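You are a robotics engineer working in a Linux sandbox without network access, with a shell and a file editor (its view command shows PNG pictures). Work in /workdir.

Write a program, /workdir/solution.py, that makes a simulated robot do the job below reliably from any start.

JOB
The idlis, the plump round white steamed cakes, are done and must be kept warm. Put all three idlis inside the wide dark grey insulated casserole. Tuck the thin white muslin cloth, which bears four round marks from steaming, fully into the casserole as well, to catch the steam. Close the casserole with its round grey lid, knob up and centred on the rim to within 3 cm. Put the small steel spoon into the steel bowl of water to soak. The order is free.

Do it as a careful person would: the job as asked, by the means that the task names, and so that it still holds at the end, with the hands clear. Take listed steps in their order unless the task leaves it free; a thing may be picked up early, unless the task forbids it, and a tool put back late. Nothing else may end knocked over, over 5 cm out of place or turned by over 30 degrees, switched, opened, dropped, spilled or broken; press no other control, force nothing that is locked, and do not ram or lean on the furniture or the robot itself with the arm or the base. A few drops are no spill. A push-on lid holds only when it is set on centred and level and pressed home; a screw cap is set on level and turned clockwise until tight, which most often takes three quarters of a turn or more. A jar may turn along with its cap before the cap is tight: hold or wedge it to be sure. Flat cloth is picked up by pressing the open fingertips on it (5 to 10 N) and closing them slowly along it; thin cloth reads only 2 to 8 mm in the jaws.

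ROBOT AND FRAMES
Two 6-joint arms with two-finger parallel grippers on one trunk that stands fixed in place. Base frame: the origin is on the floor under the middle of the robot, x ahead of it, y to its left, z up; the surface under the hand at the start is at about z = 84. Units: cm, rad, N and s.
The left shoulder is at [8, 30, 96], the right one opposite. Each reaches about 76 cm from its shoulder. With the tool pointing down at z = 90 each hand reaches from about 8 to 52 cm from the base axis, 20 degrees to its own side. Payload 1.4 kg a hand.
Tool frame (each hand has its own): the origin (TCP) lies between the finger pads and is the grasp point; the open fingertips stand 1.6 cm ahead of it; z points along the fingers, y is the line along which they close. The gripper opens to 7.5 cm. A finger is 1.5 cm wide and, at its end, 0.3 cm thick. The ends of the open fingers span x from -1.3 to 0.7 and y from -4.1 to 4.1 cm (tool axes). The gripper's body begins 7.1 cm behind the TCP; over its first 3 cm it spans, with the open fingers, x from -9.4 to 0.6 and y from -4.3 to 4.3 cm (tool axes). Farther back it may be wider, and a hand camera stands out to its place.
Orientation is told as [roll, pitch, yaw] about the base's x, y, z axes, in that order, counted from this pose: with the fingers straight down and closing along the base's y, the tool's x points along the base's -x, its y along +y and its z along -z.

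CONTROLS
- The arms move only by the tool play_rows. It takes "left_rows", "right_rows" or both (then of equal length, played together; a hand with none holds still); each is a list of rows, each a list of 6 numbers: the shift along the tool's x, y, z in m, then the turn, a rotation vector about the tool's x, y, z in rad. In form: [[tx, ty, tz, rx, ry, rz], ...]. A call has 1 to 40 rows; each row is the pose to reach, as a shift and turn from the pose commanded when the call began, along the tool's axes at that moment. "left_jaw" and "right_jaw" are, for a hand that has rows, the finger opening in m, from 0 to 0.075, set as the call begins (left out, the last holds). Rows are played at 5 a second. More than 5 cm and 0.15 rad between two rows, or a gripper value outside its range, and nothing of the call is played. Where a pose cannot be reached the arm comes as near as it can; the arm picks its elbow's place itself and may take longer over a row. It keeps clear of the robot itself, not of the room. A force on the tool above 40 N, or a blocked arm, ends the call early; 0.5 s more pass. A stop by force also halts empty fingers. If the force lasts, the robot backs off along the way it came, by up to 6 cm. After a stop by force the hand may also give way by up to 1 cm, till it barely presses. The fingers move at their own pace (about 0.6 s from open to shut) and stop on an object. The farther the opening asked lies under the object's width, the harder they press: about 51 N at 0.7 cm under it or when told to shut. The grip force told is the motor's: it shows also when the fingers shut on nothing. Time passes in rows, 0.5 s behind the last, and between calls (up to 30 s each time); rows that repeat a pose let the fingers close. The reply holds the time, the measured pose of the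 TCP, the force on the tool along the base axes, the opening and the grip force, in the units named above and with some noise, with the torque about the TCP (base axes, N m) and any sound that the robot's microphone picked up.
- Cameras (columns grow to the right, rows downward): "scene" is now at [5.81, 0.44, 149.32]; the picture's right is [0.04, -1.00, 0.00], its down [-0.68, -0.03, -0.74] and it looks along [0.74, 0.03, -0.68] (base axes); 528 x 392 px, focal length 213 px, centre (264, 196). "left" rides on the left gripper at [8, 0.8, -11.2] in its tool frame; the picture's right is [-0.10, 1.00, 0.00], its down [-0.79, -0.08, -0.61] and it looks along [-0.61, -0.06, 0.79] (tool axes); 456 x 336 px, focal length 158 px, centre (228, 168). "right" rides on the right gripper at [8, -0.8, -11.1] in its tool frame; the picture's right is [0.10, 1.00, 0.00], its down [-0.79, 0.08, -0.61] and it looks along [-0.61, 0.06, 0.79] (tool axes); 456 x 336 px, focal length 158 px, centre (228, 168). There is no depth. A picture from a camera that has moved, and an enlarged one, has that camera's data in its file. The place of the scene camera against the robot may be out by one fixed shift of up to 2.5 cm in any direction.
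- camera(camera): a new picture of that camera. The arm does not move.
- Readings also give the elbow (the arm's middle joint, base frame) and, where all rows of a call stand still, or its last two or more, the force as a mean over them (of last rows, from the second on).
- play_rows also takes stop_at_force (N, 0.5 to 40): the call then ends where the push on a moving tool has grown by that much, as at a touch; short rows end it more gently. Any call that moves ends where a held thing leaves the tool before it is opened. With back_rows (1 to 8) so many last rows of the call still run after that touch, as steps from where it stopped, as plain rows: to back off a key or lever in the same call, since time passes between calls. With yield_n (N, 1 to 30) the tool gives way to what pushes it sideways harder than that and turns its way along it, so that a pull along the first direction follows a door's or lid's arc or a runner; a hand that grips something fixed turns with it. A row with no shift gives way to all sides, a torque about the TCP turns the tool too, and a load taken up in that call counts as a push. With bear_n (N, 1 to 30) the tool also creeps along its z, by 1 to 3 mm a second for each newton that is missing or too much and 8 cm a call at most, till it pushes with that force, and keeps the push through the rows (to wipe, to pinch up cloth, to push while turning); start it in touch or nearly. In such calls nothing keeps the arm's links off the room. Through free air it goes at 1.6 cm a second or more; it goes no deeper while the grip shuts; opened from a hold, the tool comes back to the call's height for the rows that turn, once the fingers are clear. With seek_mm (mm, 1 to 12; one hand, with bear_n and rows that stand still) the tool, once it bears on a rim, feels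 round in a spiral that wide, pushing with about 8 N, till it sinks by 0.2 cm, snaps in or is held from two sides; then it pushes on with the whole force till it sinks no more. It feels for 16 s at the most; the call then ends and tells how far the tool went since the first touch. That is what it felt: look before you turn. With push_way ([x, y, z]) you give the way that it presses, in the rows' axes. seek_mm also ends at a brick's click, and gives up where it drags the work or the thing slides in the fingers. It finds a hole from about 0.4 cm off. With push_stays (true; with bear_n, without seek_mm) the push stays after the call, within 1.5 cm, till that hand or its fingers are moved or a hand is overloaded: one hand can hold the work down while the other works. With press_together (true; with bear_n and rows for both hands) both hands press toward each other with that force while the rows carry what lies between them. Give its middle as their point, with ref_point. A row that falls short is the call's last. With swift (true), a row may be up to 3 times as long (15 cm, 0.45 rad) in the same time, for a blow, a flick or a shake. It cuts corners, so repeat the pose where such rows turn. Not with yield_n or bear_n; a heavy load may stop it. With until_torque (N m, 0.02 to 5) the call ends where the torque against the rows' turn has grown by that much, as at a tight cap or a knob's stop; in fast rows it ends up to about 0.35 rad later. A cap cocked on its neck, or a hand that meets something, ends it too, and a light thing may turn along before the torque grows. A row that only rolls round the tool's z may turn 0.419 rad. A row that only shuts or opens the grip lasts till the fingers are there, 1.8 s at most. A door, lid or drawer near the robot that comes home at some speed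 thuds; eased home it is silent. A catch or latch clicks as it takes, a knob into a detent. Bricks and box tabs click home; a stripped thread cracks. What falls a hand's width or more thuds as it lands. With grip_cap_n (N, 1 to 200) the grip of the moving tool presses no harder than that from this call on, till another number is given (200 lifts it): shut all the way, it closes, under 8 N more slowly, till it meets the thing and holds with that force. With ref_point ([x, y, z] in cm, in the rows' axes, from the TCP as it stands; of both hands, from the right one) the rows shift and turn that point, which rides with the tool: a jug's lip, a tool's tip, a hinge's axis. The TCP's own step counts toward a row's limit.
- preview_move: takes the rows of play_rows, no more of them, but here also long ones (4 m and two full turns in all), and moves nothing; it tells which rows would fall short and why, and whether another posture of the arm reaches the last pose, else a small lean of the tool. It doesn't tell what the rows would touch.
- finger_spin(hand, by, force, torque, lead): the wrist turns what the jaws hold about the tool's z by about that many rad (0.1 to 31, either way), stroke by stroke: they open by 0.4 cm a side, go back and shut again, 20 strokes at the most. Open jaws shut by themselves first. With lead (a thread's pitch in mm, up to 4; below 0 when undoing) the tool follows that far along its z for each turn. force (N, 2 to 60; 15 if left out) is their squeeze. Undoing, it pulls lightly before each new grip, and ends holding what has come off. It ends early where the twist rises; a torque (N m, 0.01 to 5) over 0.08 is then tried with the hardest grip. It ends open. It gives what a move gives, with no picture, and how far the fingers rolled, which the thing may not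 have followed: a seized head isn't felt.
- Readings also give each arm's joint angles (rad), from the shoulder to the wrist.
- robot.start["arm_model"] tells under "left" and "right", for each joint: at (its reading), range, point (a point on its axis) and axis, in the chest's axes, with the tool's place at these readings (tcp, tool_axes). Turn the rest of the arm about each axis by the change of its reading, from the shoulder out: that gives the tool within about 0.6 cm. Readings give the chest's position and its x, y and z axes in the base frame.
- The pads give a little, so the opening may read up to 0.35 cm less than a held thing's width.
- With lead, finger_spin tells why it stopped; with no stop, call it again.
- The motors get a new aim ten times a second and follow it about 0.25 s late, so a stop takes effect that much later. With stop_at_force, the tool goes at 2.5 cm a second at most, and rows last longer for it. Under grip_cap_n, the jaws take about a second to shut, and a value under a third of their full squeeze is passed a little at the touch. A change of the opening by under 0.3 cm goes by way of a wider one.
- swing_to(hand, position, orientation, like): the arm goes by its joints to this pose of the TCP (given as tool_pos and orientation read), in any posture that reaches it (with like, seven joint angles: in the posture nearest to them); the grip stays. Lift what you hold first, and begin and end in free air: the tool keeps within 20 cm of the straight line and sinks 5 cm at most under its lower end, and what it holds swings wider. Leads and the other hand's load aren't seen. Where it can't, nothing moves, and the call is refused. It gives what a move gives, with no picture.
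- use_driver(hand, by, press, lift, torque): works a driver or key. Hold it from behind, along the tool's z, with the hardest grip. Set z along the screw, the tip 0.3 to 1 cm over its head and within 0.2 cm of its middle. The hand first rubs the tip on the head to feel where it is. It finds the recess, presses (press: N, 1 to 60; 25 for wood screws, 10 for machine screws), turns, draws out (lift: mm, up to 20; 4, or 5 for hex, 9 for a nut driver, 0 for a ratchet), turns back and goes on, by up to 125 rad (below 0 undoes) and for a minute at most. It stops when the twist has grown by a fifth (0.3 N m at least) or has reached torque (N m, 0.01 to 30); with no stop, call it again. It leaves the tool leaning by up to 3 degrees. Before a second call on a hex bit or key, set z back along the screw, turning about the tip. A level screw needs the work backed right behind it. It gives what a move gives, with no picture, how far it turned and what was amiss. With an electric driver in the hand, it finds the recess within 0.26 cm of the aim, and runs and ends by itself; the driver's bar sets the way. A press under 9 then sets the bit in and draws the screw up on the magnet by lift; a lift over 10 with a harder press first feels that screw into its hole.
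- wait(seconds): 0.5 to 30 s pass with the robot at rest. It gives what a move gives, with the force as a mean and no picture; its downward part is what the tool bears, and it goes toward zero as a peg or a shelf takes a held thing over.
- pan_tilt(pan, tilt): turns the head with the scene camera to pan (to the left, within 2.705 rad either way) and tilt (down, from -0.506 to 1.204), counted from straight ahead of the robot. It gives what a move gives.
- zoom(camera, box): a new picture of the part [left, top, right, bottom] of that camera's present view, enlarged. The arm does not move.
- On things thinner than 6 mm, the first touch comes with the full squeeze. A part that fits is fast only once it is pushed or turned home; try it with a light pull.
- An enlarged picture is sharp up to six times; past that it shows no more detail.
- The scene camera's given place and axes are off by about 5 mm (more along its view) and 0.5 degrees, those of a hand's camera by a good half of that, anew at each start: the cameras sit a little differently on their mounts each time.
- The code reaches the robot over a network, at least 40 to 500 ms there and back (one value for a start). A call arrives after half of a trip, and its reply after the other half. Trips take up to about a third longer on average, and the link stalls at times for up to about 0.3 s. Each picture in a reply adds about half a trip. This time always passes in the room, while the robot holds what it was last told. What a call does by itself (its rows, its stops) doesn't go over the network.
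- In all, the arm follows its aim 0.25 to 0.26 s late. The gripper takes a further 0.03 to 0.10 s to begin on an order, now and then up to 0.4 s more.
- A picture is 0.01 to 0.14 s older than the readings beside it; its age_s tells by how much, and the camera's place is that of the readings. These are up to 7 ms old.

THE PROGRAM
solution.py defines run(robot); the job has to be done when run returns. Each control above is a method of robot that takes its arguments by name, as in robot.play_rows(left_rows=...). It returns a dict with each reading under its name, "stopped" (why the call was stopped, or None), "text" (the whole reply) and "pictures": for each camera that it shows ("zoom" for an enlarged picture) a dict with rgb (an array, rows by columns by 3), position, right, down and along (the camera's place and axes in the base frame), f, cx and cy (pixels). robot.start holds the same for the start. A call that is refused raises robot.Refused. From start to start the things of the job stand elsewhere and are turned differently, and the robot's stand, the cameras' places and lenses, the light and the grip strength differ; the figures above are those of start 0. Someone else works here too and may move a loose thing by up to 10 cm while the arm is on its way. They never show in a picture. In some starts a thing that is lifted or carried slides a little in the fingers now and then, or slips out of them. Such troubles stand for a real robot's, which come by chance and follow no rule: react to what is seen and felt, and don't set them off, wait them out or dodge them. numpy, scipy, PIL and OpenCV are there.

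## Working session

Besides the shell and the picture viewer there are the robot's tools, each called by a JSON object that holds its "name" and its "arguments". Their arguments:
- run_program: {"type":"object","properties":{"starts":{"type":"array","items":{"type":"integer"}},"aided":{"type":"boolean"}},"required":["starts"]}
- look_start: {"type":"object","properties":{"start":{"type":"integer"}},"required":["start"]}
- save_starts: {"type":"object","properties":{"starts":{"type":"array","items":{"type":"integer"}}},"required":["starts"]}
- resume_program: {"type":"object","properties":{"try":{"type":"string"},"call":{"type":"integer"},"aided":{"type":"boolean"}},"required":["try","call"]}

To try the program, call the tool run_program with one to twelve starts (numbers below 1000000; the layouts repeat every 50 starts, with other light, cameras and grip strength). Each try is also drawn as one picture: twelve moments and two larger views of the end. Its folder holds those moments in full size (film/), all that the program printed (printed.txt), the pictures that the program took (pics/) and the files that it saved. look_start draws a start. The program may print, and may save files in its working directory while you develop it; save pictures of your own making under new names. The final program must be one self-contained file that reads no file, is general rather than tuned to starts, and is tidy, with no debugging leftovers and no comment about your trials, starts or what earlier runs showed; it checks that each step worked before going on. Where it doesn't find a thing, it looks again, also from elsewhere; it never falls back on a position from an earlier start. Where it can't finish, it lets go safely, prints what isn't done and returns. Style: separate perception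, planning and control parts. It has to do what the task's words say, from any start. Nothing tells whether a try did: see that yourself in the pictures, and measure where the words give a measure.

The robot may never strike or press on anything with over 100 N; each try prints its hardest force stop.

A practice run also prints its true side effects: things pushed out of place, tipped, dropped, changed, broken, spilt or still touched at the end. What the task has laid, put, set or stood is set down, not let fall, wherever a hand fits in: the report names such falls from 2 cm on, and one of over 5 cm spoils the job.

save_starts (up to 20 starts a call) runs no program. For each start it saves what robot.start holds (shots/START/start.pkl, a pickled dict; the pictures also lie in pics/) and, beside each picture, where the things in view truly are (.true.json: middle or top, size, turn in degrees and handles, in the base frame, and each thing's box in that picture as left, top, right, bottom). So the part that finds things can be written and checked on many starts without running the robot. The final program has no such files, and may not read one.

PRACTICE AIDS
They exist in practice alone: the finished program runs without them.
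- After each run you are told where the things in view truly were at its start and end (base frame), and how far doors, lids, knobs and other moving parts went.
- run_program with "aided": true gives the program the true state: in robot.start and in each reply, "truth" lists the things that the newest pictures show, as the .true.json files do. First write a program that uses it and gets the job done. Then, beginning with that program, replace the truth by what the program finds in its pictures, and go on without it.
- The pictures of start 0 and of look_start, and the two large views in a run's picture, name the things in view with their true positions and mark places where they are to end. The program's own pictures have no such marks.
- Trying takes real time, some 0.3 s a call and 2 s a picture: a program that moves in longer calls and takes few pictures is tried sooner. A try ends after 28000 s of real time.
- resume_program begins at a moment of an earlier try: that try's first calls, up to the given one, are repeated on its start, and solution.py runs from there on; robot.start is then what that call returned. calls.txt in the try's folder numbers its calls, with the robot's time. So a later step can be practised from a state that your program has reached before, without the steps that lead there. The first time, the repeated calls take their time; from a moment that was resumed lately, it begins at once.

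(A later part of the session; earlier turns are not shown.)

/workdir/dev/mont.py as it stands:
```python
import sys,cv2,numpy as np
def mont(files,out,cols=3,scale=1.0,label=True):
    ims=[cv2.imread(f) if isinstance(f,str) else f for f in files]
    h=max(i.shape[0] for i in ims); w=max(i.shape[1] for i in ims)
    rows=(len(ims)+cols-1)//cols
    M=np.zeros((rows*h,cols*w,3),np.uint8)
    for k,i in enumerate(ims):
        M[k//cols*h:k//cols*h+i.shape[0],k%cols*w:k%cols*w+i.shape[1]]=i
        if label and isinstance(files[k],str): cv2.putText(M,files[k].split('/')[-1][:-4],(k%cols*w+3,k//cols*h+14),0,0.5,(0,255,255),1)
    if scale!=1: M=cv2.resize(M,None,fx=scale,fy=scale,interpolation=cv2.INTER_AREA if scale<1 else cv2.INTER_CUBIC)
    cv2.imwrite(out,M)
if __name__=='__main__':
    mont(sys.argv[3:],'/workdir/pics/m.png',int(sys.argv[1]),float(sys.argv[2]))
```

```bash
cd /workdir/runs/008_start1; grep -v -E '^(#[0-9]+ pic )?idli \[' debug.txt | cut -c1-190 | sed -n 1,75p; python3 ../../dev/mont.py 5 0.7 $(ls pics/*right.png | sed -n 2,16p)
```

```text
#1 TRUE idli [45.0, -5.2, 85.3] 86.6
TRUE idli [57.0, -4.9, 85.3] 86.5
TRUE idli [50.8, 6.1, 85.3] 86.6
TRUE muslin cloth [52.9, -82.7, 84.3] 85.7
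TRUE casserole lid [53.0, -57.0, 86.9] [-90.0, 0]
TRUE spoon [46.2, 27.4, 84.9] [-82.0, 0]
TRUE water bowl [72.5, 16.7, 87.2] [74.0, 0]
  play r 28 [  0.37 -54.37 101.99] lag [ 0.06 -0.03 -0.01] F [-0.7 -5.2  3.3] w 7.48 #2 pic mount right [ 0.54  0.02 -0.46]
#3   play l 26 [  0.43  54.38 101.93] lag [ 0.12  0.02 -0.07] F [0.  2.6 2.7] w 7.51 #4 pic mount left [-0.09 -0.2  -0.01]
#6 pic #8 pic head ((259), 259) True
#10 pic head ((218), 239) True
#12 pic head ((201), 224) True
cas 0.95 13.90 1.00
bowl 0.94 8.18 0.99
knob 0.93 0.69 2.40 1.00
height error -0.16 [-0.17, 0.59, -0.59]
cas 0.95 13.94 1.00
bowl 0.94 8.20 0.99
knob 0.94 0.69 2.41 1.00
spoon 1.13
cloth [ 52.6 -82.2] 430.31 0.91 [0.06 0.12]
survey cas [ 54.06 -26.66] lid [ 53.18 -56.42] bowl [74.45 17.24] Spoon(centre=array([48.1 , 28.65]), heading=(4.834562028024292)) [array([52.62,  6.69]), array([46.44, -4.55]), array([58.33
idli grasp w 7.67 min 7.67 tilt 7.00 roll 23.00 slack 0.19 room 2.70
#13 TRUE insulated casserole [53.0, -27.0, 89.5] [-90.0, 0]
  play r 22 [ 43.43 -41.25 102.28] lag [-0.1  -0.13  0.29] F [-6.4  1.2 -3.7] w 7.48 #14   play r 21 [46.28 -5.58 92.72] lag [ 0.18 -0.13  0.37] F [-7.6 -4.6 -1. ] w 7.48 #15 pic look not lo
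idli grasp w 7.82 min 7.82 tilt 5.00 roll 27.00 slack 0.15 room 2.70
#16   play r 5 [45.59 -4.86 89.71] lag [ 0.11 -0.08  0.36] F [1.4 0.1 1.8] w 7.48 #17 pic look r ((146), 152) at [46.82 -4.82 89.71] off [1.23 0.04 0.  ] lean [-0.2  2.7 -1.6]
idli miss [0.38 0.25 0.3 ] width 7.80 [46.45 -4.45]
#18   play r 2 [46.19 -5.15 88.1 ] lag [-0.1  -0.23 -0.94] F [7.3 4.6 0.2] w 7.48 #19 pic look r ((142), 146) at [46.2  -5.19 88.01] off [ 1.24 -0.   -0.09] lean [-0.3  2.8 -1.6]
idli miss [-0.32  0.12 -1.41] width 7.46 [46.33 -4.39]
#20   play r 3 [46.63 -4.8  90.74] lag [ 0.24 -0.13  0.37] F [-5.4 -4.2 -0.8] w 7.48 #21 pic look r ((137), 146) at [46.68 -4.82 90.83] off [ 1.29 -0.02  0.  ] lean [-0.2  2.7 -1.6]
idli miss [0.4  0.1  1.42] width 7.79 [46.46 -4.47]
#22   play r 3 [46.15 -5.17 88.44] lag [-0.03 -0.28 -0.58] F [7.6 4.4 1.2] w 7.48 #23 pic look r ((147), 152) at [46.16 -5.13 88.37] off [ 1.3   0.02 -0.07] lean [-0.3  2.8 -1.7]
idli miss [-0.3  -0.01 -1.05] width 7.55 [46.46 -4.46]
#24   play r 2 [46.58 -4.79 90.36] lag [ 0.22 -0.14  0.34] F [-5.3 -4.  -1. ] w 7.48 #25 pic look r ((137), 145) at [46.6  -4.84 90.42] off [ 1.32 -0.03 -0.01] lean [-0.2  2.6 -1.7]
idli miss [0.32 0.04 1.02] width 7.79 [46.46 -4.47]
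#26   play r 2 [46.1  -5.18 88.39] lag [-0.1  -0.29 -0.65] F [ 4.2  1.7 -0.5] w 7.48 #27   play r 7 [46.47 -4.96 86.09] lag [-0.04 -0.23 -0.55] F [10.7  7.1  0.7] w 7.48 #28 pic look r ((145
#29 TRUE idli [45.3, -5.4, 85.5] 87.1
  play r 6 [46.35 -4.85 85.98] lag [-0.09 -0.21 -0.58] F [ 6.8  3.3 -0.7] w 2.59 #30 pic look not located False
#31 TRUE idli [45.4, -5.3, 88.5] 90.2
  play r 5 [46.48 -4.76 89.03] lag [ 0.04 -0.12 -0.53] F [-2.2 -0.8 -2.2] w 2.12 #32 pic look not located False
idli put [1.2 6.4] slope 3.00 [  -0. -110.   -0.] slack 0.25 room 2.50 cost 0.01
path lack 0.17
#33 TRUE idli [50.7, -12.6, 103.1] 104.7
  play r 29 [ 51.74 -12.25 103.91] lag [-0.02 -0.04 -0.12] F [2.7 1.1 0.9] w 2.08 #34 TRUE idli [54.0, -20.6, 88.1] 89.8
  play r 29 [ 55.32 -20.    88.67] lag [-0.04 -0.05 -0.05] F [ 4.1 -0.2  0.5] w 2.08 #35 pic look not located False
#36 TRUE idli [54.1, -20.6, 86.9] 88.7
TRUE idli [57.0, -4.9, 85.3] 86.5
TRUE idli [50.8, 6.1, 85.3] 86.6
  play r 5 [ 55.42 -19.97  87.56] lag [ 0.03 -0.08  0.3 ] F [ 1.5 -0.3  1.5] w 2.08 #37 TRUE idli [54.8, -20.2, 86.5] 87.9
  play r 3 [ 55.36 -20.05  87.3 ] lag [-0.03 -0.16  0.04] F [ 0.   0.5 -0.2] w 7.51 #38   play r 6 [ 55.45 -20.03  90.8 ] lag [ 0.06 -0.14  0.04] F [-4.5 -1.1 -1. ] w 7.51 #39 pic look not l
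idli grasp w 7.27 min 7.24 tilt 30.00 roll -21.00 slack 0.23 room 2.60
#40   play r 32 [50.39  5.92 91.88] lag [ 0.11 -0.09 -0.13] F [9.4 8.5 2.9] w 7.51 #41 pic look r ((201), 219) at [50.77  5.78 91.39] off [ 1.63 -0.08 -0.58] lean [ 0.3  2.8 -1.7]
idli grasp w 7.27 min 7.24 tilt 28.00 roll -7.00 slack 0.17 room 2.70
#42   play r 7 [51.65  6.29 89.46] lag [-0.22 -0.01  0.04] F [-5.8 -5.2 -1.1] w 7.51 #43 pic look r ((172), 189) at [51.5   6.51 89.46] off [ 1.48  0.14 -0.58] lean [ 0.2  3.  -1.5]
idli miss [-0.22 -0.39  0.13] width 7.29 [52.69  6.75]
#44   play r 2 [52.04  6.4  89.9 ] lag [-0.09  0.09  0.5 ] F [-12.   -9.3  -2.3] w 7.51 #45 pic look r ((184), 206) at [52.09  6.4  89.94] off [ 1.53  0.14 -0.54] lean [ 0.2  2.9 -1.5]
idli miss [0.42 0.01 0.34] width 7.29 [52.68  6.75]
#46   play r 10 [51.93  6.14 85.86] lag [-0.07 -0.06  0.32] F [8.2 7.2 4. ] w 7.51 #47 pic look r ((165), 177) at [51.9   6.15 85.79] off [ 1.5   0.15 -0.61] lean [ 0.2  3.  -1.5]
#48 TRUE idli [51.2, 5.9, 85.4] 86.9
  play r 6 [52.03  6.27 85.79] lag [0.06 0.06 0.32] F [2.8 2.9 1.7] w 2.48 #49 pic look not located False
#50 TRUE idli [51.1, 5.8, 88.0] 89.5
  play r 5 [51.93  6.16 88.55] lag [-0.04 -0.05  0.08] F [-5.9 -4.2 -2.2] w 1.77 #51 pic look not located False
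idli put [ 1.6 -4.7] slope 16.00 [ -5. 111.  10.] slack 0.12 room 1.50 cost 0.28
#52 TRUE idli [56.3, -14.0, 99.3] 100.9
  play r 21 [ 57.62 -14.19 100.16] lag [-0.01  0.02 -0.87] F [-4.7 -0.9 -5.2] w 1.73 #53 TRUE idli [54.0, -31.5, 88.9] 90.7
  play r 20 [ 55.89 -32.02  89.35] lag [-0.01 -0.03  0.32] F [ 4.2 -0.4  0.1] w 1.73 #54 pic TRUE idli [57.0, -4.9, 85.3] 86.5
look not located False
#55 TRUE idli [54.0, -31.5, 87.2] 89.0
  play r 5 [ 55.95 -31.99  87.68] lag [ 0.04 -0.03  0.47] F [1.9 0.  1.4] w 1.73 #56 TRUE idli [54.6, -20.2, 86.5] 87.9
TRUE idli [53.5, -32.4, 86.5] 88.4
  play r 3 [ 55.93 -32.    87.55] lag [ 0.02 -0.04  0.34] F [-7.6  1.  -0.4] w 7.51 #57   play r 6 [ 57.41 -32.08  91.17] lag [ 1.5  -0.12  0.46] F [-9.   2.1 -4. ] w 7.51 #58 pic look not l
idli grasp w 7.43 min 7.29 tilt 25.00 roll -19.00 slack 0.15 room 1.30
#59   play r 31 [55.88 -4.97 93.04] lag [-0.35 -0.22  0.9 ] F [-2.  -2.   0.7] w 7.51 #60 pic look r ((238), 239) at [55.74 -5.17 93.2 ] off [ 1.36 -0.05 -0.45] lean [ 0.5  2.8 -1.8]
idli grasp w 7.39 min 7.31 tilt 25.00 roll -1.00 slack 0.16 room 1.10
```

View /workdir/pics/m.png

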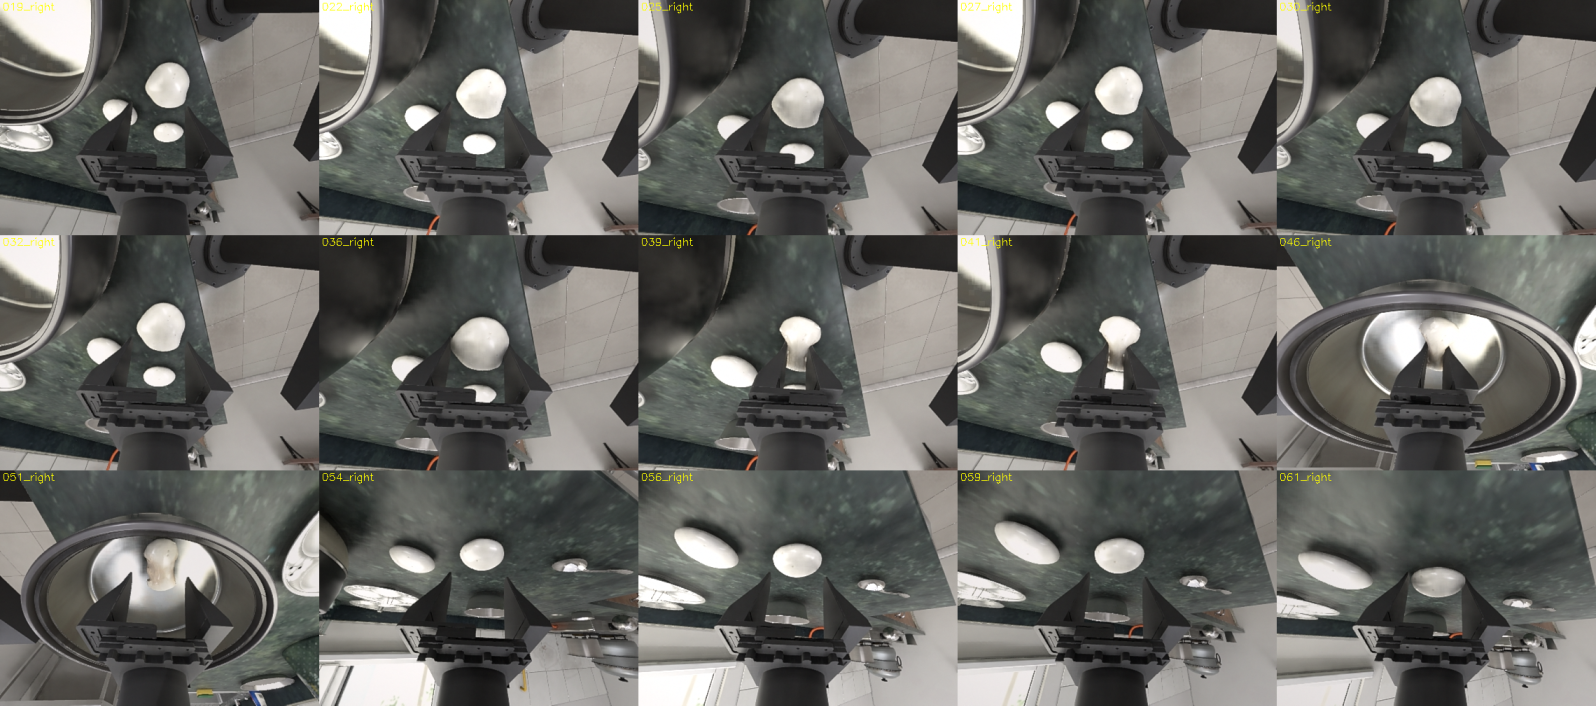

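```bash
cd /workdir/dev && ls -la && cat build.sh && cat p1_common.py && cat p2_perception.py
```

```text
total 156
drwxr-xr-x 2 agent agent  4096 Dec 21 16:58 .
drwxr-xr-x 8 agent agent  4096 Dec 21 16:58 ..
-rw-r--r-- 1 agent agent   734 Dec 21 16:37 a1.py
-rw-r--r-- 1 agent agent  1382 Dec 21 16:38 a2.py
-rw-r--r-- 1 agent agent  1325 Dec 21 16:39 a3.py
-rw-r--r-- 1 agent agent  1308 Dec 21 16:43 a4.py
-rw-r--r-- 1 agent agent   856 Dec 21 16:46 a5.py
-rw-r--r-- 1 agent agent  1142 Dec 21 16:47 a6.py
-rw-r--r-- 1 agent agent  1848 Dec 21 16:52 a7.py
-rwxr-xr-x 1 agent agent   182 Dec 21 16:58 build.sh
-rw-r--r-- 1 agent agent  2484 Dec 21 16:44 ctl0.py
-rw-r--r-- 1 agent agent  1942 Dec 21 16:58 dbg.py
-rw-r--r-- 1 agent agent  1480 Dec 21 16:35 e1.py
-rw-r--r-- 1 agent agent  2316 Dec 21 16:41 e2.py
-rw-r--r-- 1 agent agent  2562 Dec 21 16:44 e3.py
-rw-r--r-- 1 agent agent  3300 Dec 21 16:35 kin.py
-rw-r--r-- 1 agent agent   208 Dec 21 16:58 main_x.py
-rw-r--r-- 1 agent agent   773 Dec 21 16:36 mont.py
-rw-r--r-- 1 agent agent  1844 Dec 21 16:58 p1_common.py
-rw-r--r-- 1 agent agent 24222 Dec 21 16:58 p2_perception.py
-rw-r--r-- 1 agent agent 15055 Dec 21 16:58 p3_planning.py
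-rw-r--r-- 1 agent agent  7531 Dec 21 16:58 p4_control.py
-rw-r--r-- 1 agent agent  7588 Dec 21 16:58 p5_task.py
-rw-r--r-- 1 agent agent  2727 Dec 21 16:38 reg0.py
-rw-r--r-- 1 agent agent  1638 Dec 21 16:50 t1.py
-rw-r--r-- 1 agent agent  1923 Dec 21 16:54 t2.py
-rw-r--r-- 1 agent agent   376 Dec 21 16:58 t3.py
-rw-r--r-- 1 agent agent  1321 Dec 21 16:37 view0.py
-rw-r--r-- 1 agent agent   523 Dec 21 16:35 ws.py
#!/bin/bash
cd /workdir/dev; cat p1_common.py p2_perception.py p3_planning.py p4_control.py p5_task.py ${1:-p6_main.py} dbg.py > ../solution.py; python3 -m py_compile ../solution.py
"""Keep the idlis warm: idlis and muslin into the casserole, lid on, spoon into the water.

The head camera maps the mottled counter top. Matching each hand picture against that map
gives the true pose of the hand, which the motor readings only roughly tell. Lengths are in
cm, angles in rad, forces in N, all in the base frame unless said otherwise.
"""
import copy
from dataclasses import dataclass

import cv2
import numpy as np
from scipy import ndimage
from scipy.optimize import least_squares
from scipy.signal import fftconvolve
from scipy.spatial.transform import Rotation

COUNTER_Z = 84.0

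CASSEROLE_RADIUS, CASSEROLE_INNER, CASSEROLE_LIP = 14.35, 12.2, 13.93
CASSEROLE_FLOOR_Z, CASSEROLE_SEAT_Z, CASSEROLE_TOP_Z = 85.2, 94.3, 95.0
LID_RADIUS, LID_EDGE_HEIGHT, LID_HEIGHT, KNOB_RADIUS = 13.55, 1.05, 5.9, 2.42
BOWL_RADIUS, BOWL_FLOOR_RADIUS, BOWL_FLOOR_Z, BOWL_TOP_Z = 8.1, 5.6, 84.4, 90.5
IDLI_RADIUS, IDLI_HALF_HEIGHT = 3.7, 1.3
SPOON_LENGTH, SPOON_HEIGHT = 18.9, 1.0

JAW_OPEN = 7.5
TOOL_DOWN = np.diag([-1.0, 1.0, -1.0])
UP = np.array([0.0, 0.0, 1.0])


class Trouble(Exception):
    """A step did not work out; the message says how."""


def rotation(vector):
    return Rotation.from_rotvec(vector).as_matrix()


def rotvec(matrix):
    return Rotation.from_matrix(matrix).as_rotvec()


def turn_z(angle):
    return rotation(np.multiply.outer(angle, UP))


def unit(v):
    v = np.asarray(v, float)
    return v / (np.linalg.norm(v, axis=-1, keepdims=True) + 1e-12)


def direction(angle):
    return np.stack([np.cos(angle), np.sin(angle)], -1)


def at_height(xy, z):
    xy = np.asarray(xy, float)[..., :2]
    return np.concatenate([xy, np.broadcast_to(z, xy.shape[:-1])[..., None]], -1)


def apart(a, b):
    """Horizontal distance."""
    return np.linalg.norm(np.asarray(a)[..., :2] - np.asarray(b)[..., :2], axis=-1)


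# --------------------------------------------------------------------------- perception

class View:
    """A picture with its pinhole camera."""

    def __init__(self, picture):
        self.rgb = np.ascontiguousarray(picture["rgb"], np.uint8)
        self.position = np.array(picture["position"], float)
        axes = np.array([picture["right"], picture["down"], picture["along"]], float).T
        self.axes = Rotation.from_matrix(axes).as_matrix()
        self.f = float(picture["f"])
        self.centre = np.array([picture["cx"], picture["cy"]], float) - 0.5
        self.clear = np.ones(self.rgb.shape[:2], np.uint8)

    def placed(self, position, axes):
        other = copy.copy(self)
        other.position, other.axes = position, axes
        return other

    def nudged(self, change):
        return self.placed(self.position + change[:3], rotation(change[3:]) @ self.axes)

    def depth(self, points):
        return (np.asarray(points, float) - self.position) @ self.axes[:, 2]

    def project(self, points):
        local = (np.asarray(points, float) - self.position) @ self.axes
        return self.f * local[..., :2] / np.maximum(local[..., 2:], 0.05) + self.centre

    def rays(self, pixels):
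        flat = (np.asarray(pixels, float) - self.centre) / self.f
        return np.concatenate([flat, np.ones_like(flat[..., :1])], -1) @ self.axes.T

    def on_plane(self, pixels, z):
        rays = self.rays(pixels)
        return self.position + rays * ((z - self.position[2]) / np.minimum(rays[..., 2:], -1e-3))

    def seen_on(self, points, z):
        """Where the lines of sight through these points meet the plane at height z."""
        rays = np.asarray(points, float) - self.position
        return self.position + rays * ((z - self.position[2]) / np.minimum(rays[..., 2:], -1e-3))

    def sample(self, points):
        """Colours at a two-dimensional array of points, and which of them are in clear view."""
        uv = self.project(points).astype(np.float32)
        colours = cv2.remap(self.rgb, uv[..., 0], uv[..., 1], cv2.INTER_LINEAR, borderMode=cv2.BORDER_REPLICATE)
        seen = cv2.remap(self.clear, uv[..., 0], uv[..., 1], cv2.INTER_NEAREST) > 0
        return colours.astype(np.float32), seen & (self.depth(points) > 1.0)

    def hide(self, points):
        """Marks the outline of these points as blocked."""
        hull = cv2.convexHull(np.clip(self.project(points), -3000, 3000).astype(np.int32))
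        cv2.fillConvexPoly(self.clear, hull, 0)


class Overhead:
    """A view resampled onto a horizontal plane; rows run along x and columns along y."""

    def __init__(self, view, low, high, z, cell, coarsest=0.6):
        self.origin, self.z, self.cell = np.array(low[:2], float), z, cell
        self.shape = tuple(np.round((np.array(high[:2]) - self.origin) / cell).astype(int))
        self.points = at_height(self.xy(np.stack(np.indices(self.shape), -1)), z)
        self.rgb, self.seen = view.sample(self.points)
        depth = np.maximum(view.depth(self.points), 0.1)
        self.grain = np.sqrt(depth ** 3 / max(view.position[2] - z, 0.1)) / view.f
        self.seen &= self.grain < coarsest
        self.light = np.log(self.rgb.mean(-1) + 8.0)

    @classmethod
    def around(cls, view, centre, half, z, cell):
        return cls(view, np.array(centre[:2]) - half, np.array(centre[:2]) + half, z, cell)

    def xy(self, index):
        return self.origin + self.cell * np.asarray(index)

    def smooth(self, image, sigma, mask=None):
        weight = (self.seen if mask is None else mask).astype(np.float32)
        sigma = sigma / self.cell
        total = cv2.GaussianBlur(weight, (0, 0), sigma)
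        return cv2.GaussianBlur(image.astype(np.float32) * weight, (0, 0), sigma) / (total + 1e-5)

    def green(self, sigma=0.3):
        log = np.log(self.rgb + 6.0)
        return self.smooth(log @ np.float32([-0.6, 1.0, -0.4]), sigma)

    def mottle(self, mask):
        """The fine pattern of the surface with light and contrast evened out."""
        detail = self.smooth(self.light, 0.2, mask) - self.smooth(self.light, 0.9, mask)
        return (mask * detail / np.sqrt(self.smooth(detail ** 2, 1.2, mask) + 1e-4)).astype(np.float32)

    def edges(self):
        """Edge field: the phase is twice the gradient's angle and the size saturates at 1."""
        field = 0
        for channel in (self.smooth(self.light, 0.15), 4.0 * self.green()):
            gx, gy = np.gradient(channel, self.cell)
            field = field + (gx + 1j * gy) ** 2
        field = self.smooth(field.real, 0.15) + 1j * self.smooth(field.imag, 0.15)
        return field / (np.abs(field) + 0.08) * ndimage.binary_erosion(self.seen, iterations=2)

    def stencil(self, offsets, weights):
        """A kernel holding the weights at the given offsets from its middle."""
        half = int(np.abs(offsets).max() / self.cell) + 2
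        kernel = np.zeros((2 * half + 1,) * 2, np.result_type(weights, float))
        index = np.round(offsets / self.cell).astype(int) + half
        np.add.at(kernel, (index[:, 0], index[:, 1]), weights)
        return kernel

    def correlate(self, image, offsets, weights):
        return fftconvolve(image, self.stencil(offsets, weights)[::-1, ::-1], mode="same").real

    def ring_match(self, radius):
        """For each cell, how well a circle about it follows edges."""
        angles = np.linspace(0, 2 * np.pi, 720, endpoint=False)
        offsets = radius * direction(angles)
        share = self.correlate(self.seen.astype(float), offsets, np.full(720, 1 / 720))
        return self.correlate(self.edges(), offsets, np.exp(-2j * angles) / 720) / np.maximum(share, 0.6)

    def peaks(self, score, spacing, count):
        best = (score == ndimage.maximum_filter(score, int(2 * spacing / self.cell) + 1)) & (score > 0)
        index = np.argwhere(best)
        return [(self.xy(i), score[tuple(i)]) for i in index[np.argsort(-score[best])[:count]]]


class CounterMap:
    """The counter's mottled pattern seen from above, against which cameras are located."""

    LOW, HIGH, CELL = np.array([26.0, -118.0]), np.array([104.0, 70.0]), 0.2
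    PATCH = 13

    def __init__(self):
        shape = tuple(np.round((self.HIGH - self.LOW) / self.CELL).astype(int))
        self.pattern = np.zeros(shape, np.float32)
        self.grain = np.full(shape, np.inf)

    def add(self, view, things=None):
        """Takes in a head picture. Things are point sets that hide the counter; without them colour decides."""
        top = Overhead(view, self.LOW, self.HIGH, COUNTER_Z, self.CELL)
        green = top.green(0.5)
        typical = np.median(green[top.seen])
        covered = (green < typical - (0.035 if things is None else 0.13)).astype(np.uint8)
        for points in things or []:
            index = (view.seen_on(points, COUNTER_Z)[:, 1::-1] - self.LOW[::-1]) / self.CELL
            cv2.fillConvexPoly(covered, cv2.convexHull(index.astype(np.int32)), 1)
        bare = top.seen & ~ndimage.binary_dilation(covered, iterations=3)
        better = bare & (top.grain < self.grain)
        self.pattern[better], self.grain[better] = top.mottle(bare)[better], top.grain[better]

    def matches(self, view, search):
        """Pixels of the view and the counter points that they show."""
        top = Overhead(view, self.LOW, self.HIGH, COUNTER_Z, self.CELL, coarsest=0.45)
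        h, s = self.PATCH, int(search / self.CELL)
        glaring = top.smooth(top.light, 0.3) > np.log(215.0)
        pattern = top.mottle(top.seen & ~glaring)
        usable = ndimage.uniform_filter(np.float32(top.seen & ~glaring), 2 * h + 1) > 0.8
        usable &= ndimage.uniform_filter(np.float32(np.isfinite(self.grain)), 2 * h + 1) > 0.7
        spots = np.argwhere(usable[::7, ::7]) * 7
        spots = spots[np.argsort(top.grain[tuple(spots.T)] * np.random.default_rng(0).uniform(0.4, 1, len(spots)))]
        known = np.pad(self.pattern, h + s)
        pattern = np.pad(pattern, h)
        seen, true = [], []
        for i, j in spots[:260]:
            fit = cv2.matchTemplate(known[i:i + 2 * (h + s) + 1, j:j + 2 * (h + s) + 1],
                                    pattern[i:i + 2 * h + 1, j:j + 2 * h + 1], cv2.TM_CCOEFF_NORMED)
            a, b = np.unravel_index(fit.argmax(), fit.shape)
            if fit[a, b] > 0.45 and 0 < a < 2 * s and 0 < b < 2 * s:
                seen.append(top.xy([i, j]))
                true.append(top.xy([i + a - s + vertex(fit[a - 1:a + 2, b]), j + b - s + vertex(fit[a, b - 1:b + 2])]))
        seen, true = np.reshape(seen, (-1, 2)), np.reshape(true, (-1, 2))
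        return view.project(at_height(seen, COUNTER_Z)), true

    def locate(self, view, shift=1.5, turn=0.06):
        """The view with its camera where the pattern says it is, or None. Shift and turn are the expected errors."""
        spread = np.repeat([shift, turn], 3)
        change = np.zeros(6)
        for search in (5.0, 1.6, 0.8):
            pixels, true = self.matches(view.nudged(change), search)
            if len(true) < 12:
                return None

            def miss(c):
                return view.nudged(c).on_plane(pixels, COUNTER_Z)[:, :2] - true

            if search > 2:
                change = consensus(miss, spread)
            for scale in (3.0, 1.0):
                change = least_squares(lambda c: np.r_[miss(c).ravel() / 0.1, 2 * c / spread], change,
                                       loss="cauchy", f_scale=scale, x_scale=spread, max_nfev=12).x
        agreed = np.linalg.norm(miss(change), axis=1) < 0.2
        self.debug = (agreed.sum(), len(agreed))
        if agreed.sum() < 20 or agreed.mean() < 0.4 or np.abs(change / spread).max() > 3.5:
            return None
        return view.nudged(change)


def vertex(three):
    """Offset of the top of the parabola through three samples."""
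    return 0.5 * (three[0] - three[2]) / min(three[0] - 2 * three[1] + three[2], -1e-6)


def consensus(miss, spread, trials=600):
    """The small camera change on which most matches agree, from random triples of them."""
    base = miss(np.zeros(6))
    slope = np.stack([(miss(step) - base) / 0.05 for step in np.diag(0.05 * spread)], -1)
    picks = np.random.default_rng(0).integers(len(base), size=(trials, 3))
    rows, right = slope[picks].reshape(trials, 6, 6), -base[picks].reshape(trials, 6, 1)
    transposed = rows.transpose(0, 2, 1)
    guesses = np.linalg.solve(transposed @ rows + 0.03 * np.eye(6), transposed @ right)[..., 0]
    left = np.linalg.norm(base + np.einsum("nik,tk->tni", slope, guesses), axis=-1)
    return guesses[np.exp(-(left / 0.4) ** 2).sum(1).argmax()] * spread


def radial_profiles(view, centre, z, radii, count=120):
    """Log brightness along rays from a centre, one ray to a row, and which rays are in clear view."""
    angles = np.linspace(0, 2 * np.pi, count, endpoint=False)
    points = np.asarray(centre)[:2] + direction(angles)[:, None] * radii[None, :, None]
    colours, seen = view.sample(at_height(points, z))
    return angles, colours, seen.all(1)


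def fit_circle(view, centre, z, radius, band, feature):
    """Centre, radius and support of the circle along which feature(colours, step) peaks."""
    size = radius
    for width in (band, band / 2):
        radii = np.arange(size - width, size + width, 0.04)
        angles, colours, seen = radial_profiles(view, centre, z, radii)
        if seen.sum() < 30:
            return np.asarray(centre)[:2], radius, 0.0
        rim = (centre[:2] + direction(angles) * radii[feature(colours).argmax(1), None])[seen]
        fit = least_squares(lambda c: np.r_[apart(rim, c) - c[2], (c[2] - radius) * 0.3], np.r_[centre[:2], size],
                            loss="cauchy", f_scale=0.08).x
        centre, size = fit[:2], fit[2]
    return centre, size, np.mean(np.abs(apart(rim, centre) - size) < 0.15)


def darkening(colours):
    return -ndimage.gaussian_filter1d(colours.mean(-1), 2.0, axis=1, order=1, mode="nearest")


def greening(colours):
    green = np.log(colours + 6) @ np.float32([-0.6, 1.0, -0.4])
    change = ndimage.gaussian_filter1d(green, 3.0, axis=1, order=1, mode="nearest")
    step = ndimage.gaussian_filter1d(np.log(colours.mean(-1) + 8), 2.0, axis=1, order=1, mode="nearest")
    return 4 * change + np.abs(step)


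def bright_line(colours):
    return -ndimage.gaussian_filter1d(np.log(colours.mean(-1) + 8), 3.0, axis=1, order=2, mode="nearest")


def disc_level(view, centre, z, inner, outer):
    """Colours that are in view within a horizontal annulus."""
    angles = np.linspace(0, 2 * np.pi, 48, endpoint=False)
    points = np.asarray(centre)[:2] + direction(angles)[:, None] * np.linspace(inner, outer, 6)[None, :, None]
    colours, seen = view.sample(at_height(points, z))
    return colours[seen] if seen.mean() > 0.3 else np.full((1, 3), np.nan)


def ring_candidates(view, near, span, z, radius, count=4):
    top = Overhead.around(view, near, span + radius + 1, z, 0.2)
    score = top.ring_match(radius) * (apart(top.points, near) < span)
    return top.peaks(score, 2.0, count)


def fit_lip(view, centre):
    """The casserole's bright outer lip, told from the seat just inside it by its size."""
    radii = np.arange(11.5, 17.0, 0.04)
    angles, colours, seen = radial_profiles(view, centre, CASSEROLE_TOP_Z, radii)
    ridge = np.tanh(bright_line(colours) / 0.01) * seen[:, None]
    steps = np.arange(-1.6, 1.61, 0.08)
    options = np.stack(np.meshgrid(steps, steps, CASSEROLE_LIP + np.arange(-0.1, 0.51, 0.1)), -1).reshape(-1, 3)
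    index = np.round((options[:, 2:] + options[:, :2] @ direction(angles).T - radii[0]) / 0.04).astype(int)
    best = options[ridge[np.arange(len(angles)), np.clip(index, 0, len(radii) - 1)].sum(1).argmax()]
    return fit_circle(view, centre + best[:2], CASSEROLE_TOP_Z, best[2], 0.35, bright_line)


def find_casserole(view, near, span):
    for centre, score in ring_candidates(view, near, span, CASSEROLE_TOP_Z, CASSEROLE_LIP, 1):
        centre, radius, support = fit_lip(view, centre)
        DEBUG.append(('cas', round(score, 2), radius.round(2), round(support, 2)))
        if score > 0.6 and support > 0.5:
            return centre
    return None


def find_bowl(view, near, span):
    for centre, score in ring_candidates(view, near, span, BOWL_TOP_Z, BOWL_RADIUS, 3):
        centre, radius, support = fit_circle(view, centre, BOWL_TOP_Z, BOWL_RADIUS, 0.7, darkening)
        DEBUG.append(('bowl', round(score, 2), radius.round(2), round(support, 2)))
        if score > 0.45 and support > 0.5:
            return centre
    return None


def find_knob(view, near, span, foot_z=COUNTER_Z):
    """The middle of a level lid whose edge rests at foot_z, from its pale knob and its outline."""
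    z = foot_z + LID_HEIGHT
    outline = Overhead.around(view, near, span + LID_RADIUS + 1, foot_z + LID_EDGE_HEIGHT, 0.2)
    rim = ndimage.maximum_filter(outline.ring_match(LID_RADIUS), 7)
    found = []
    for centre, score in ring_candidates(view, near, span, z, KNOB_RADIUS, 12):
        index = np.round((centre - outline.origin) / outline.cell).astype(int)
        found.append((score + rim[tuple(index)], score, centre))
    for total, score, centre in sorted(found, key=lambda f: -f[0])[:2]:
        centre, radius, support = fit_circle(view, centre, z, KNOB_RADIUS, 0.6, darkening)
        DEBUG.append(('knob', round(score, 2), round(total - score, 2), radius.round(2), round(support, 2)))
        if score > 0.5 and total - score > 0.2 and support > 0.5:
            return centre
    return None


@dataclass
class Idli:
    centre: np.ndarray
    outline: np.ndarray


def trace_idli(view, centre, z):
    """The outline of a white round thing on the dark counter, or None."""
    radii = np.arange(1.6, 6.0, 0.04)
    for _ in range(2):
        angles, colours, _ = radial_profiles(view, centre, z, radii, 72)
        points = at_height(centre + direction(angles)[:, None] * radii[None, :, None], z)
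        seen = view.sample(points)[1]
        drop = darkening(colours) * ndimage.binary_erosion(seen, np.ones((1, 7)), border_value=1)
        reach = ndimage.median_filter(radii[drop.argmax(1)], 5, mode="wrap")
        index = (drop * (np.abs(radii - reach[:, None]) < 0.3)).argmax(1)
        rays = np.arange(72)
        inside = colours[rays, np.maximum(index - 14, 0)].mean(-1)
        outside = colours[rays, np.minimum(index + 14, len(radii) - 1)].mean(-1)
        good = (outside < 0.75 * inside) & seen[rays, np.minimum(index + 5, len(radii) - 1)]
        if good.mean() < 0.7:
            return None
        outline = points[rays, index, :2][good]
        centre = least_squares(lambda c: apart(outline, c) - c[2], np.r_[centre, IDLI_RADIUS]).x[:2]
    sizes = apart(outline, centre)
    body = disc_level(view, centre, z, 0.0, 2.4).mean(-1)
    ground = disc_level(view, centre, z, 4.9, 5.6).mean(-1)
    DEBUG.append(('idli', centre.round(0), sizes.mean().round(2), sizes.std().round(2), (np.percentile(body, 5) / np.median(body)).round(2), (np.median(ground) / np.median(body)).round(2)))
    if (3.1 < sizes.mean() < 4.5 and sizes.std() < 0.5 and np.percentile(body, 5) > 0.7 * np.median(body)
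            and np.median(ground) < 0.62 * np.median(body)):
        return Idli(centre, outline)
    return None


def find_idlis(view, near, span, rest_z=COUNTER_Z):
    z = rest_z + IDLI_HALF_HEIGHT
    top = Overhead.around(view, near, span + 7, z, 0.25)
    blob = (top.smooth(top.light, 1.6) - top.smooth(top.light, 4.0)) * top.seen * (apart(top.points, near) < span)
    idlis = []
    for centre, score in top.peaks(blob, 2.5, 14):
        idli = trace_idli(view, centre, z) if score > 0.12 else None
        if idli is not None and all(apart(idli.centre, other.centre) > 4 for other in idlis):
            idlis.append(idli)
    return idlis


@dataclass
class Spoon:
    centre: np.ndarray
    heading: float


SPOON_STATIONS = np.array([-9.45, -9.0, -7.5, -4.0, 0.0, 2.8, 3.4, 4.2, 5.2, 6.2, 7.4, 8.6, 9.2, 9.45])
SPOON_HALF_WIDTHS = np.array([0.1, 0.55, 0.68, 0.55, 0.4, 0.35, 0.75, 1.5, 1.88, 1.95, 1.75, 1.2, 0.6, 0.1])
SPOON_HEIGHTS = np.array([0.35, 0.35, 0.35, 0.8, 1.45, 1.7, 1.55, 1.5, 1.42, 1.35, 1.25, 1.1, 1.05, 1.0])


def find_spoon(view, near, span):
    """The spoon's middle and the heading from its handle to its head."""
    along = np.linspace(-9.4, 9.4, 150)
    half = np.interp(along, SPOON_STATIONS, SPOON_HALF_WIDTHS)
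    heights = np.tile(COUNTER_Z + np.interp(along, SPOON_STATIONS, SPOON_HEIGHTS), 6)
    side = along + 1j * half
    normal = 1j * np.gradient(side) / np.abs(np.gradient(side))
    border, normals = np.r_[side, side.conj()], np.r_[normal, normal.conj()]
    model = np.r_[border, along + 0.5j * half, along - 0.5j * half, border + 0.7 * normals]

    def best(top, headings, centre, limit):
        edges, green = top.edges(), top.green(0.2)
        found = []
        for heading in headings:
            spin = np.exp(1j * heading)
            points = at_height(centre[:2] + np.c_[(model * spin).real, (model * spin).imag], heights)
            flat = view.seen_on(points, top.z)[:, :2] - centre[:2]
            shape = top.correlate(edges, flat[:300], (normals * spin).conj() ** 2 / 300)
            colour = top.correlate(green, flat[300:], np.repeat([-1, 1], 300) / 300)
            score = (shape + np.clip(6 * colour, -0.25, 0.25)) * (apart(top.points, centre) < limit)
            index = np.unravel_index(score.argmax(), top.shape)
            found.append((score[index], heading, top.xy(index)))
        return max(found, key=lambda f: f[0])

    z = COUNTER_Z + SPOON_HEIGHT
    _, heading, centre = best(Overhead.around(view, near, span + 10, z, 0.25), np.radians(np.arange(0, 360, 4)),
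                              np.asarray(near), span)
    fine = Overhead.around(view, centre, 13, z, 0.1)
    score, heading, centre = best(fine, heading + np.radians(np.r_[-4:4.1, 177:183.1]), centre, 2.5)
    DEBUG.append(('spoon', round(score, 2)))
    return Spoon(centre, heading) if score > 0.5 else None


FINGERTIPS = np.array([[0.55, -3.98, 1.6], [0.55, 3.98, 1.6]])


def fingertip_pixels(view, expected):
    """The pixels of the two dark fingertips, which point up in the picture, or None."""
    light = cv2.GaussianBlur(np.log(view.rgb.mean(-1) + 8), (0, 0), 1.0)
    size = view.f / 158.0
    tips = []
    for (u, v), outward in zip(expected, (-1, 1)):
        left, top = int(u - 16 * size), int(v - 14 * size)
        window = light[top:int(v + 30 * size), left:int(u + 16 * size)]
        seed = (int(26 * size + v - top), int(u - left + outward * 7 * size))
        dark, ground = window[seed], np.median(window[:int(10 * size)])
        labels, _ = ndimage.label(window < np.log((np.exp(dark) + np.exp(ground)) / 2))
        rows, columns = np.nonzero(labels == labels[seed])
        if ground < dark + 0.35 or rows.min() == 0:
            return None
        end = rows < rows.min() + 1.5 * size
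        tips.append([left + columns[end].mean(), top + rows.min() - 0.5])
    return np.array(tips)


def mount_shift(view):
    """How far the hand camera sits from its told place; the view is in tool axes with the jaws open."""
    pixels = fingertip_pixels(view, view.project(FINGERTIPS))
    if pixels is None:
        return None
    fit = least_squares(lambda d: (view.placed(view.position + d, view.axes).project(FINGERTIPS) - pixels).ravel(),
                        np.zeros(3))
    return fit.x if np.linalg.norm(fit.x) < 1.0 and np.abs(fit.fun).max() < view.f / 120 else None


def height_error(rings):
    """How much too high the head camera is told to be, from (view, z, true radius, measured radius) of rings."""
    errors = [(view.position[2] - z) * (1 - true / measured) for view, z, true, measured in rings]
    return float(np.clip(np.average(errors, weights=[ring[2] for ring in rings]), -3.0, 3.0))


def cylinder(centre, radius, low, high):
    """Points on the two rims of an upright cylinder."""
    ring = np.asarray(centre)[:2] + radius * direction(np.linspace(0, 2 * np.pi, 24, endpoint=False))
    return np.r_[at_height(ring, low), at_height(ring, high)]


def find_cloth(view, near, span, others, z=COUNTER_Z + 0.3, least=40.0):
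    """Points covering the largest pale patch near a place. Others are point sets to leave out."""
    top = Overhead.around(view, near, span + 14, z, 0.25)
    free = np.uint8(top.seen)
    for points in others:
        index = (view.seen_on(points, z)[:, 1::-1] - top.origin[::-1]) / top.cell
        cv2.fillConvexPoly(free, cv2.convexHull(np.clip(index, -3000, 3000).astype(np.int32)), 0)
    free = free > 0
    if free.sum() < 500:
        return None
    light = top.smooth(top.light, 0.2)
    log = np.log(top.rgb + 6.0)
    blue = top.smooth(log[..., 2] - log[..., 0], 0.4)
    dark = free & (light < np.percentile(light[free], 40))
    pale = free & (light > np.median(light[dark]) + 0.75) & (blue > np.median(blue[dark]) - 0.15)
    labels, count = ndimage.label(ndimage.binary_opening(ndimage.binary_fill_holes(pale), iterations=2))
    best = None
    for label in range(1, count + 1):
        patch = labels == label
        points = top.points[patch][:, :2]
        if len(points) * top.cell ** 2 < least or apart(points.mean(0), near) > span:
            continue
        border = ndimage.binary_dilation(patch, iterations=5) & ~ndimage.binary_dilation(patch, iterations=2) & free
        step = np.median(light[patch]) - np.median(light[border]) if border.any() else 0.0
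        DEBUG.append(('cloth', points.mean(0).round(1), len(points) * top.cell ** 2, round(step, 2), np.percentile(blue[patch], [25, 75]).round(2)))
        if step > 0.55 and (best is None or len(points) > len(best)):
            best = points
    return best


def hand_outline(opening):
    """Point sets in tool axes whose outlines cover the hand in its own camera's picture."""
    half = opening / 2
    finger = np.array([[0.8, -0.1, 1.8], [0.8, 0.5, 1.8], [-1.2, -0.1, 1.8], [0.8, -0.1, -7.0], [0.8, 2.7, -4.0],
                       [0.8, 2.7, -7.0], [-9.8, -0.1, -3.9], [-9.8, 2.7, -3.9]]) + [0, half, 0]
    body = np.array([[x, y, z] for x in (-9.8, 0.9) for y in (-6.4, 6.4) for z in (-4.6, -16.0)])
    return finger, finger * [1, -1, 1], body
```

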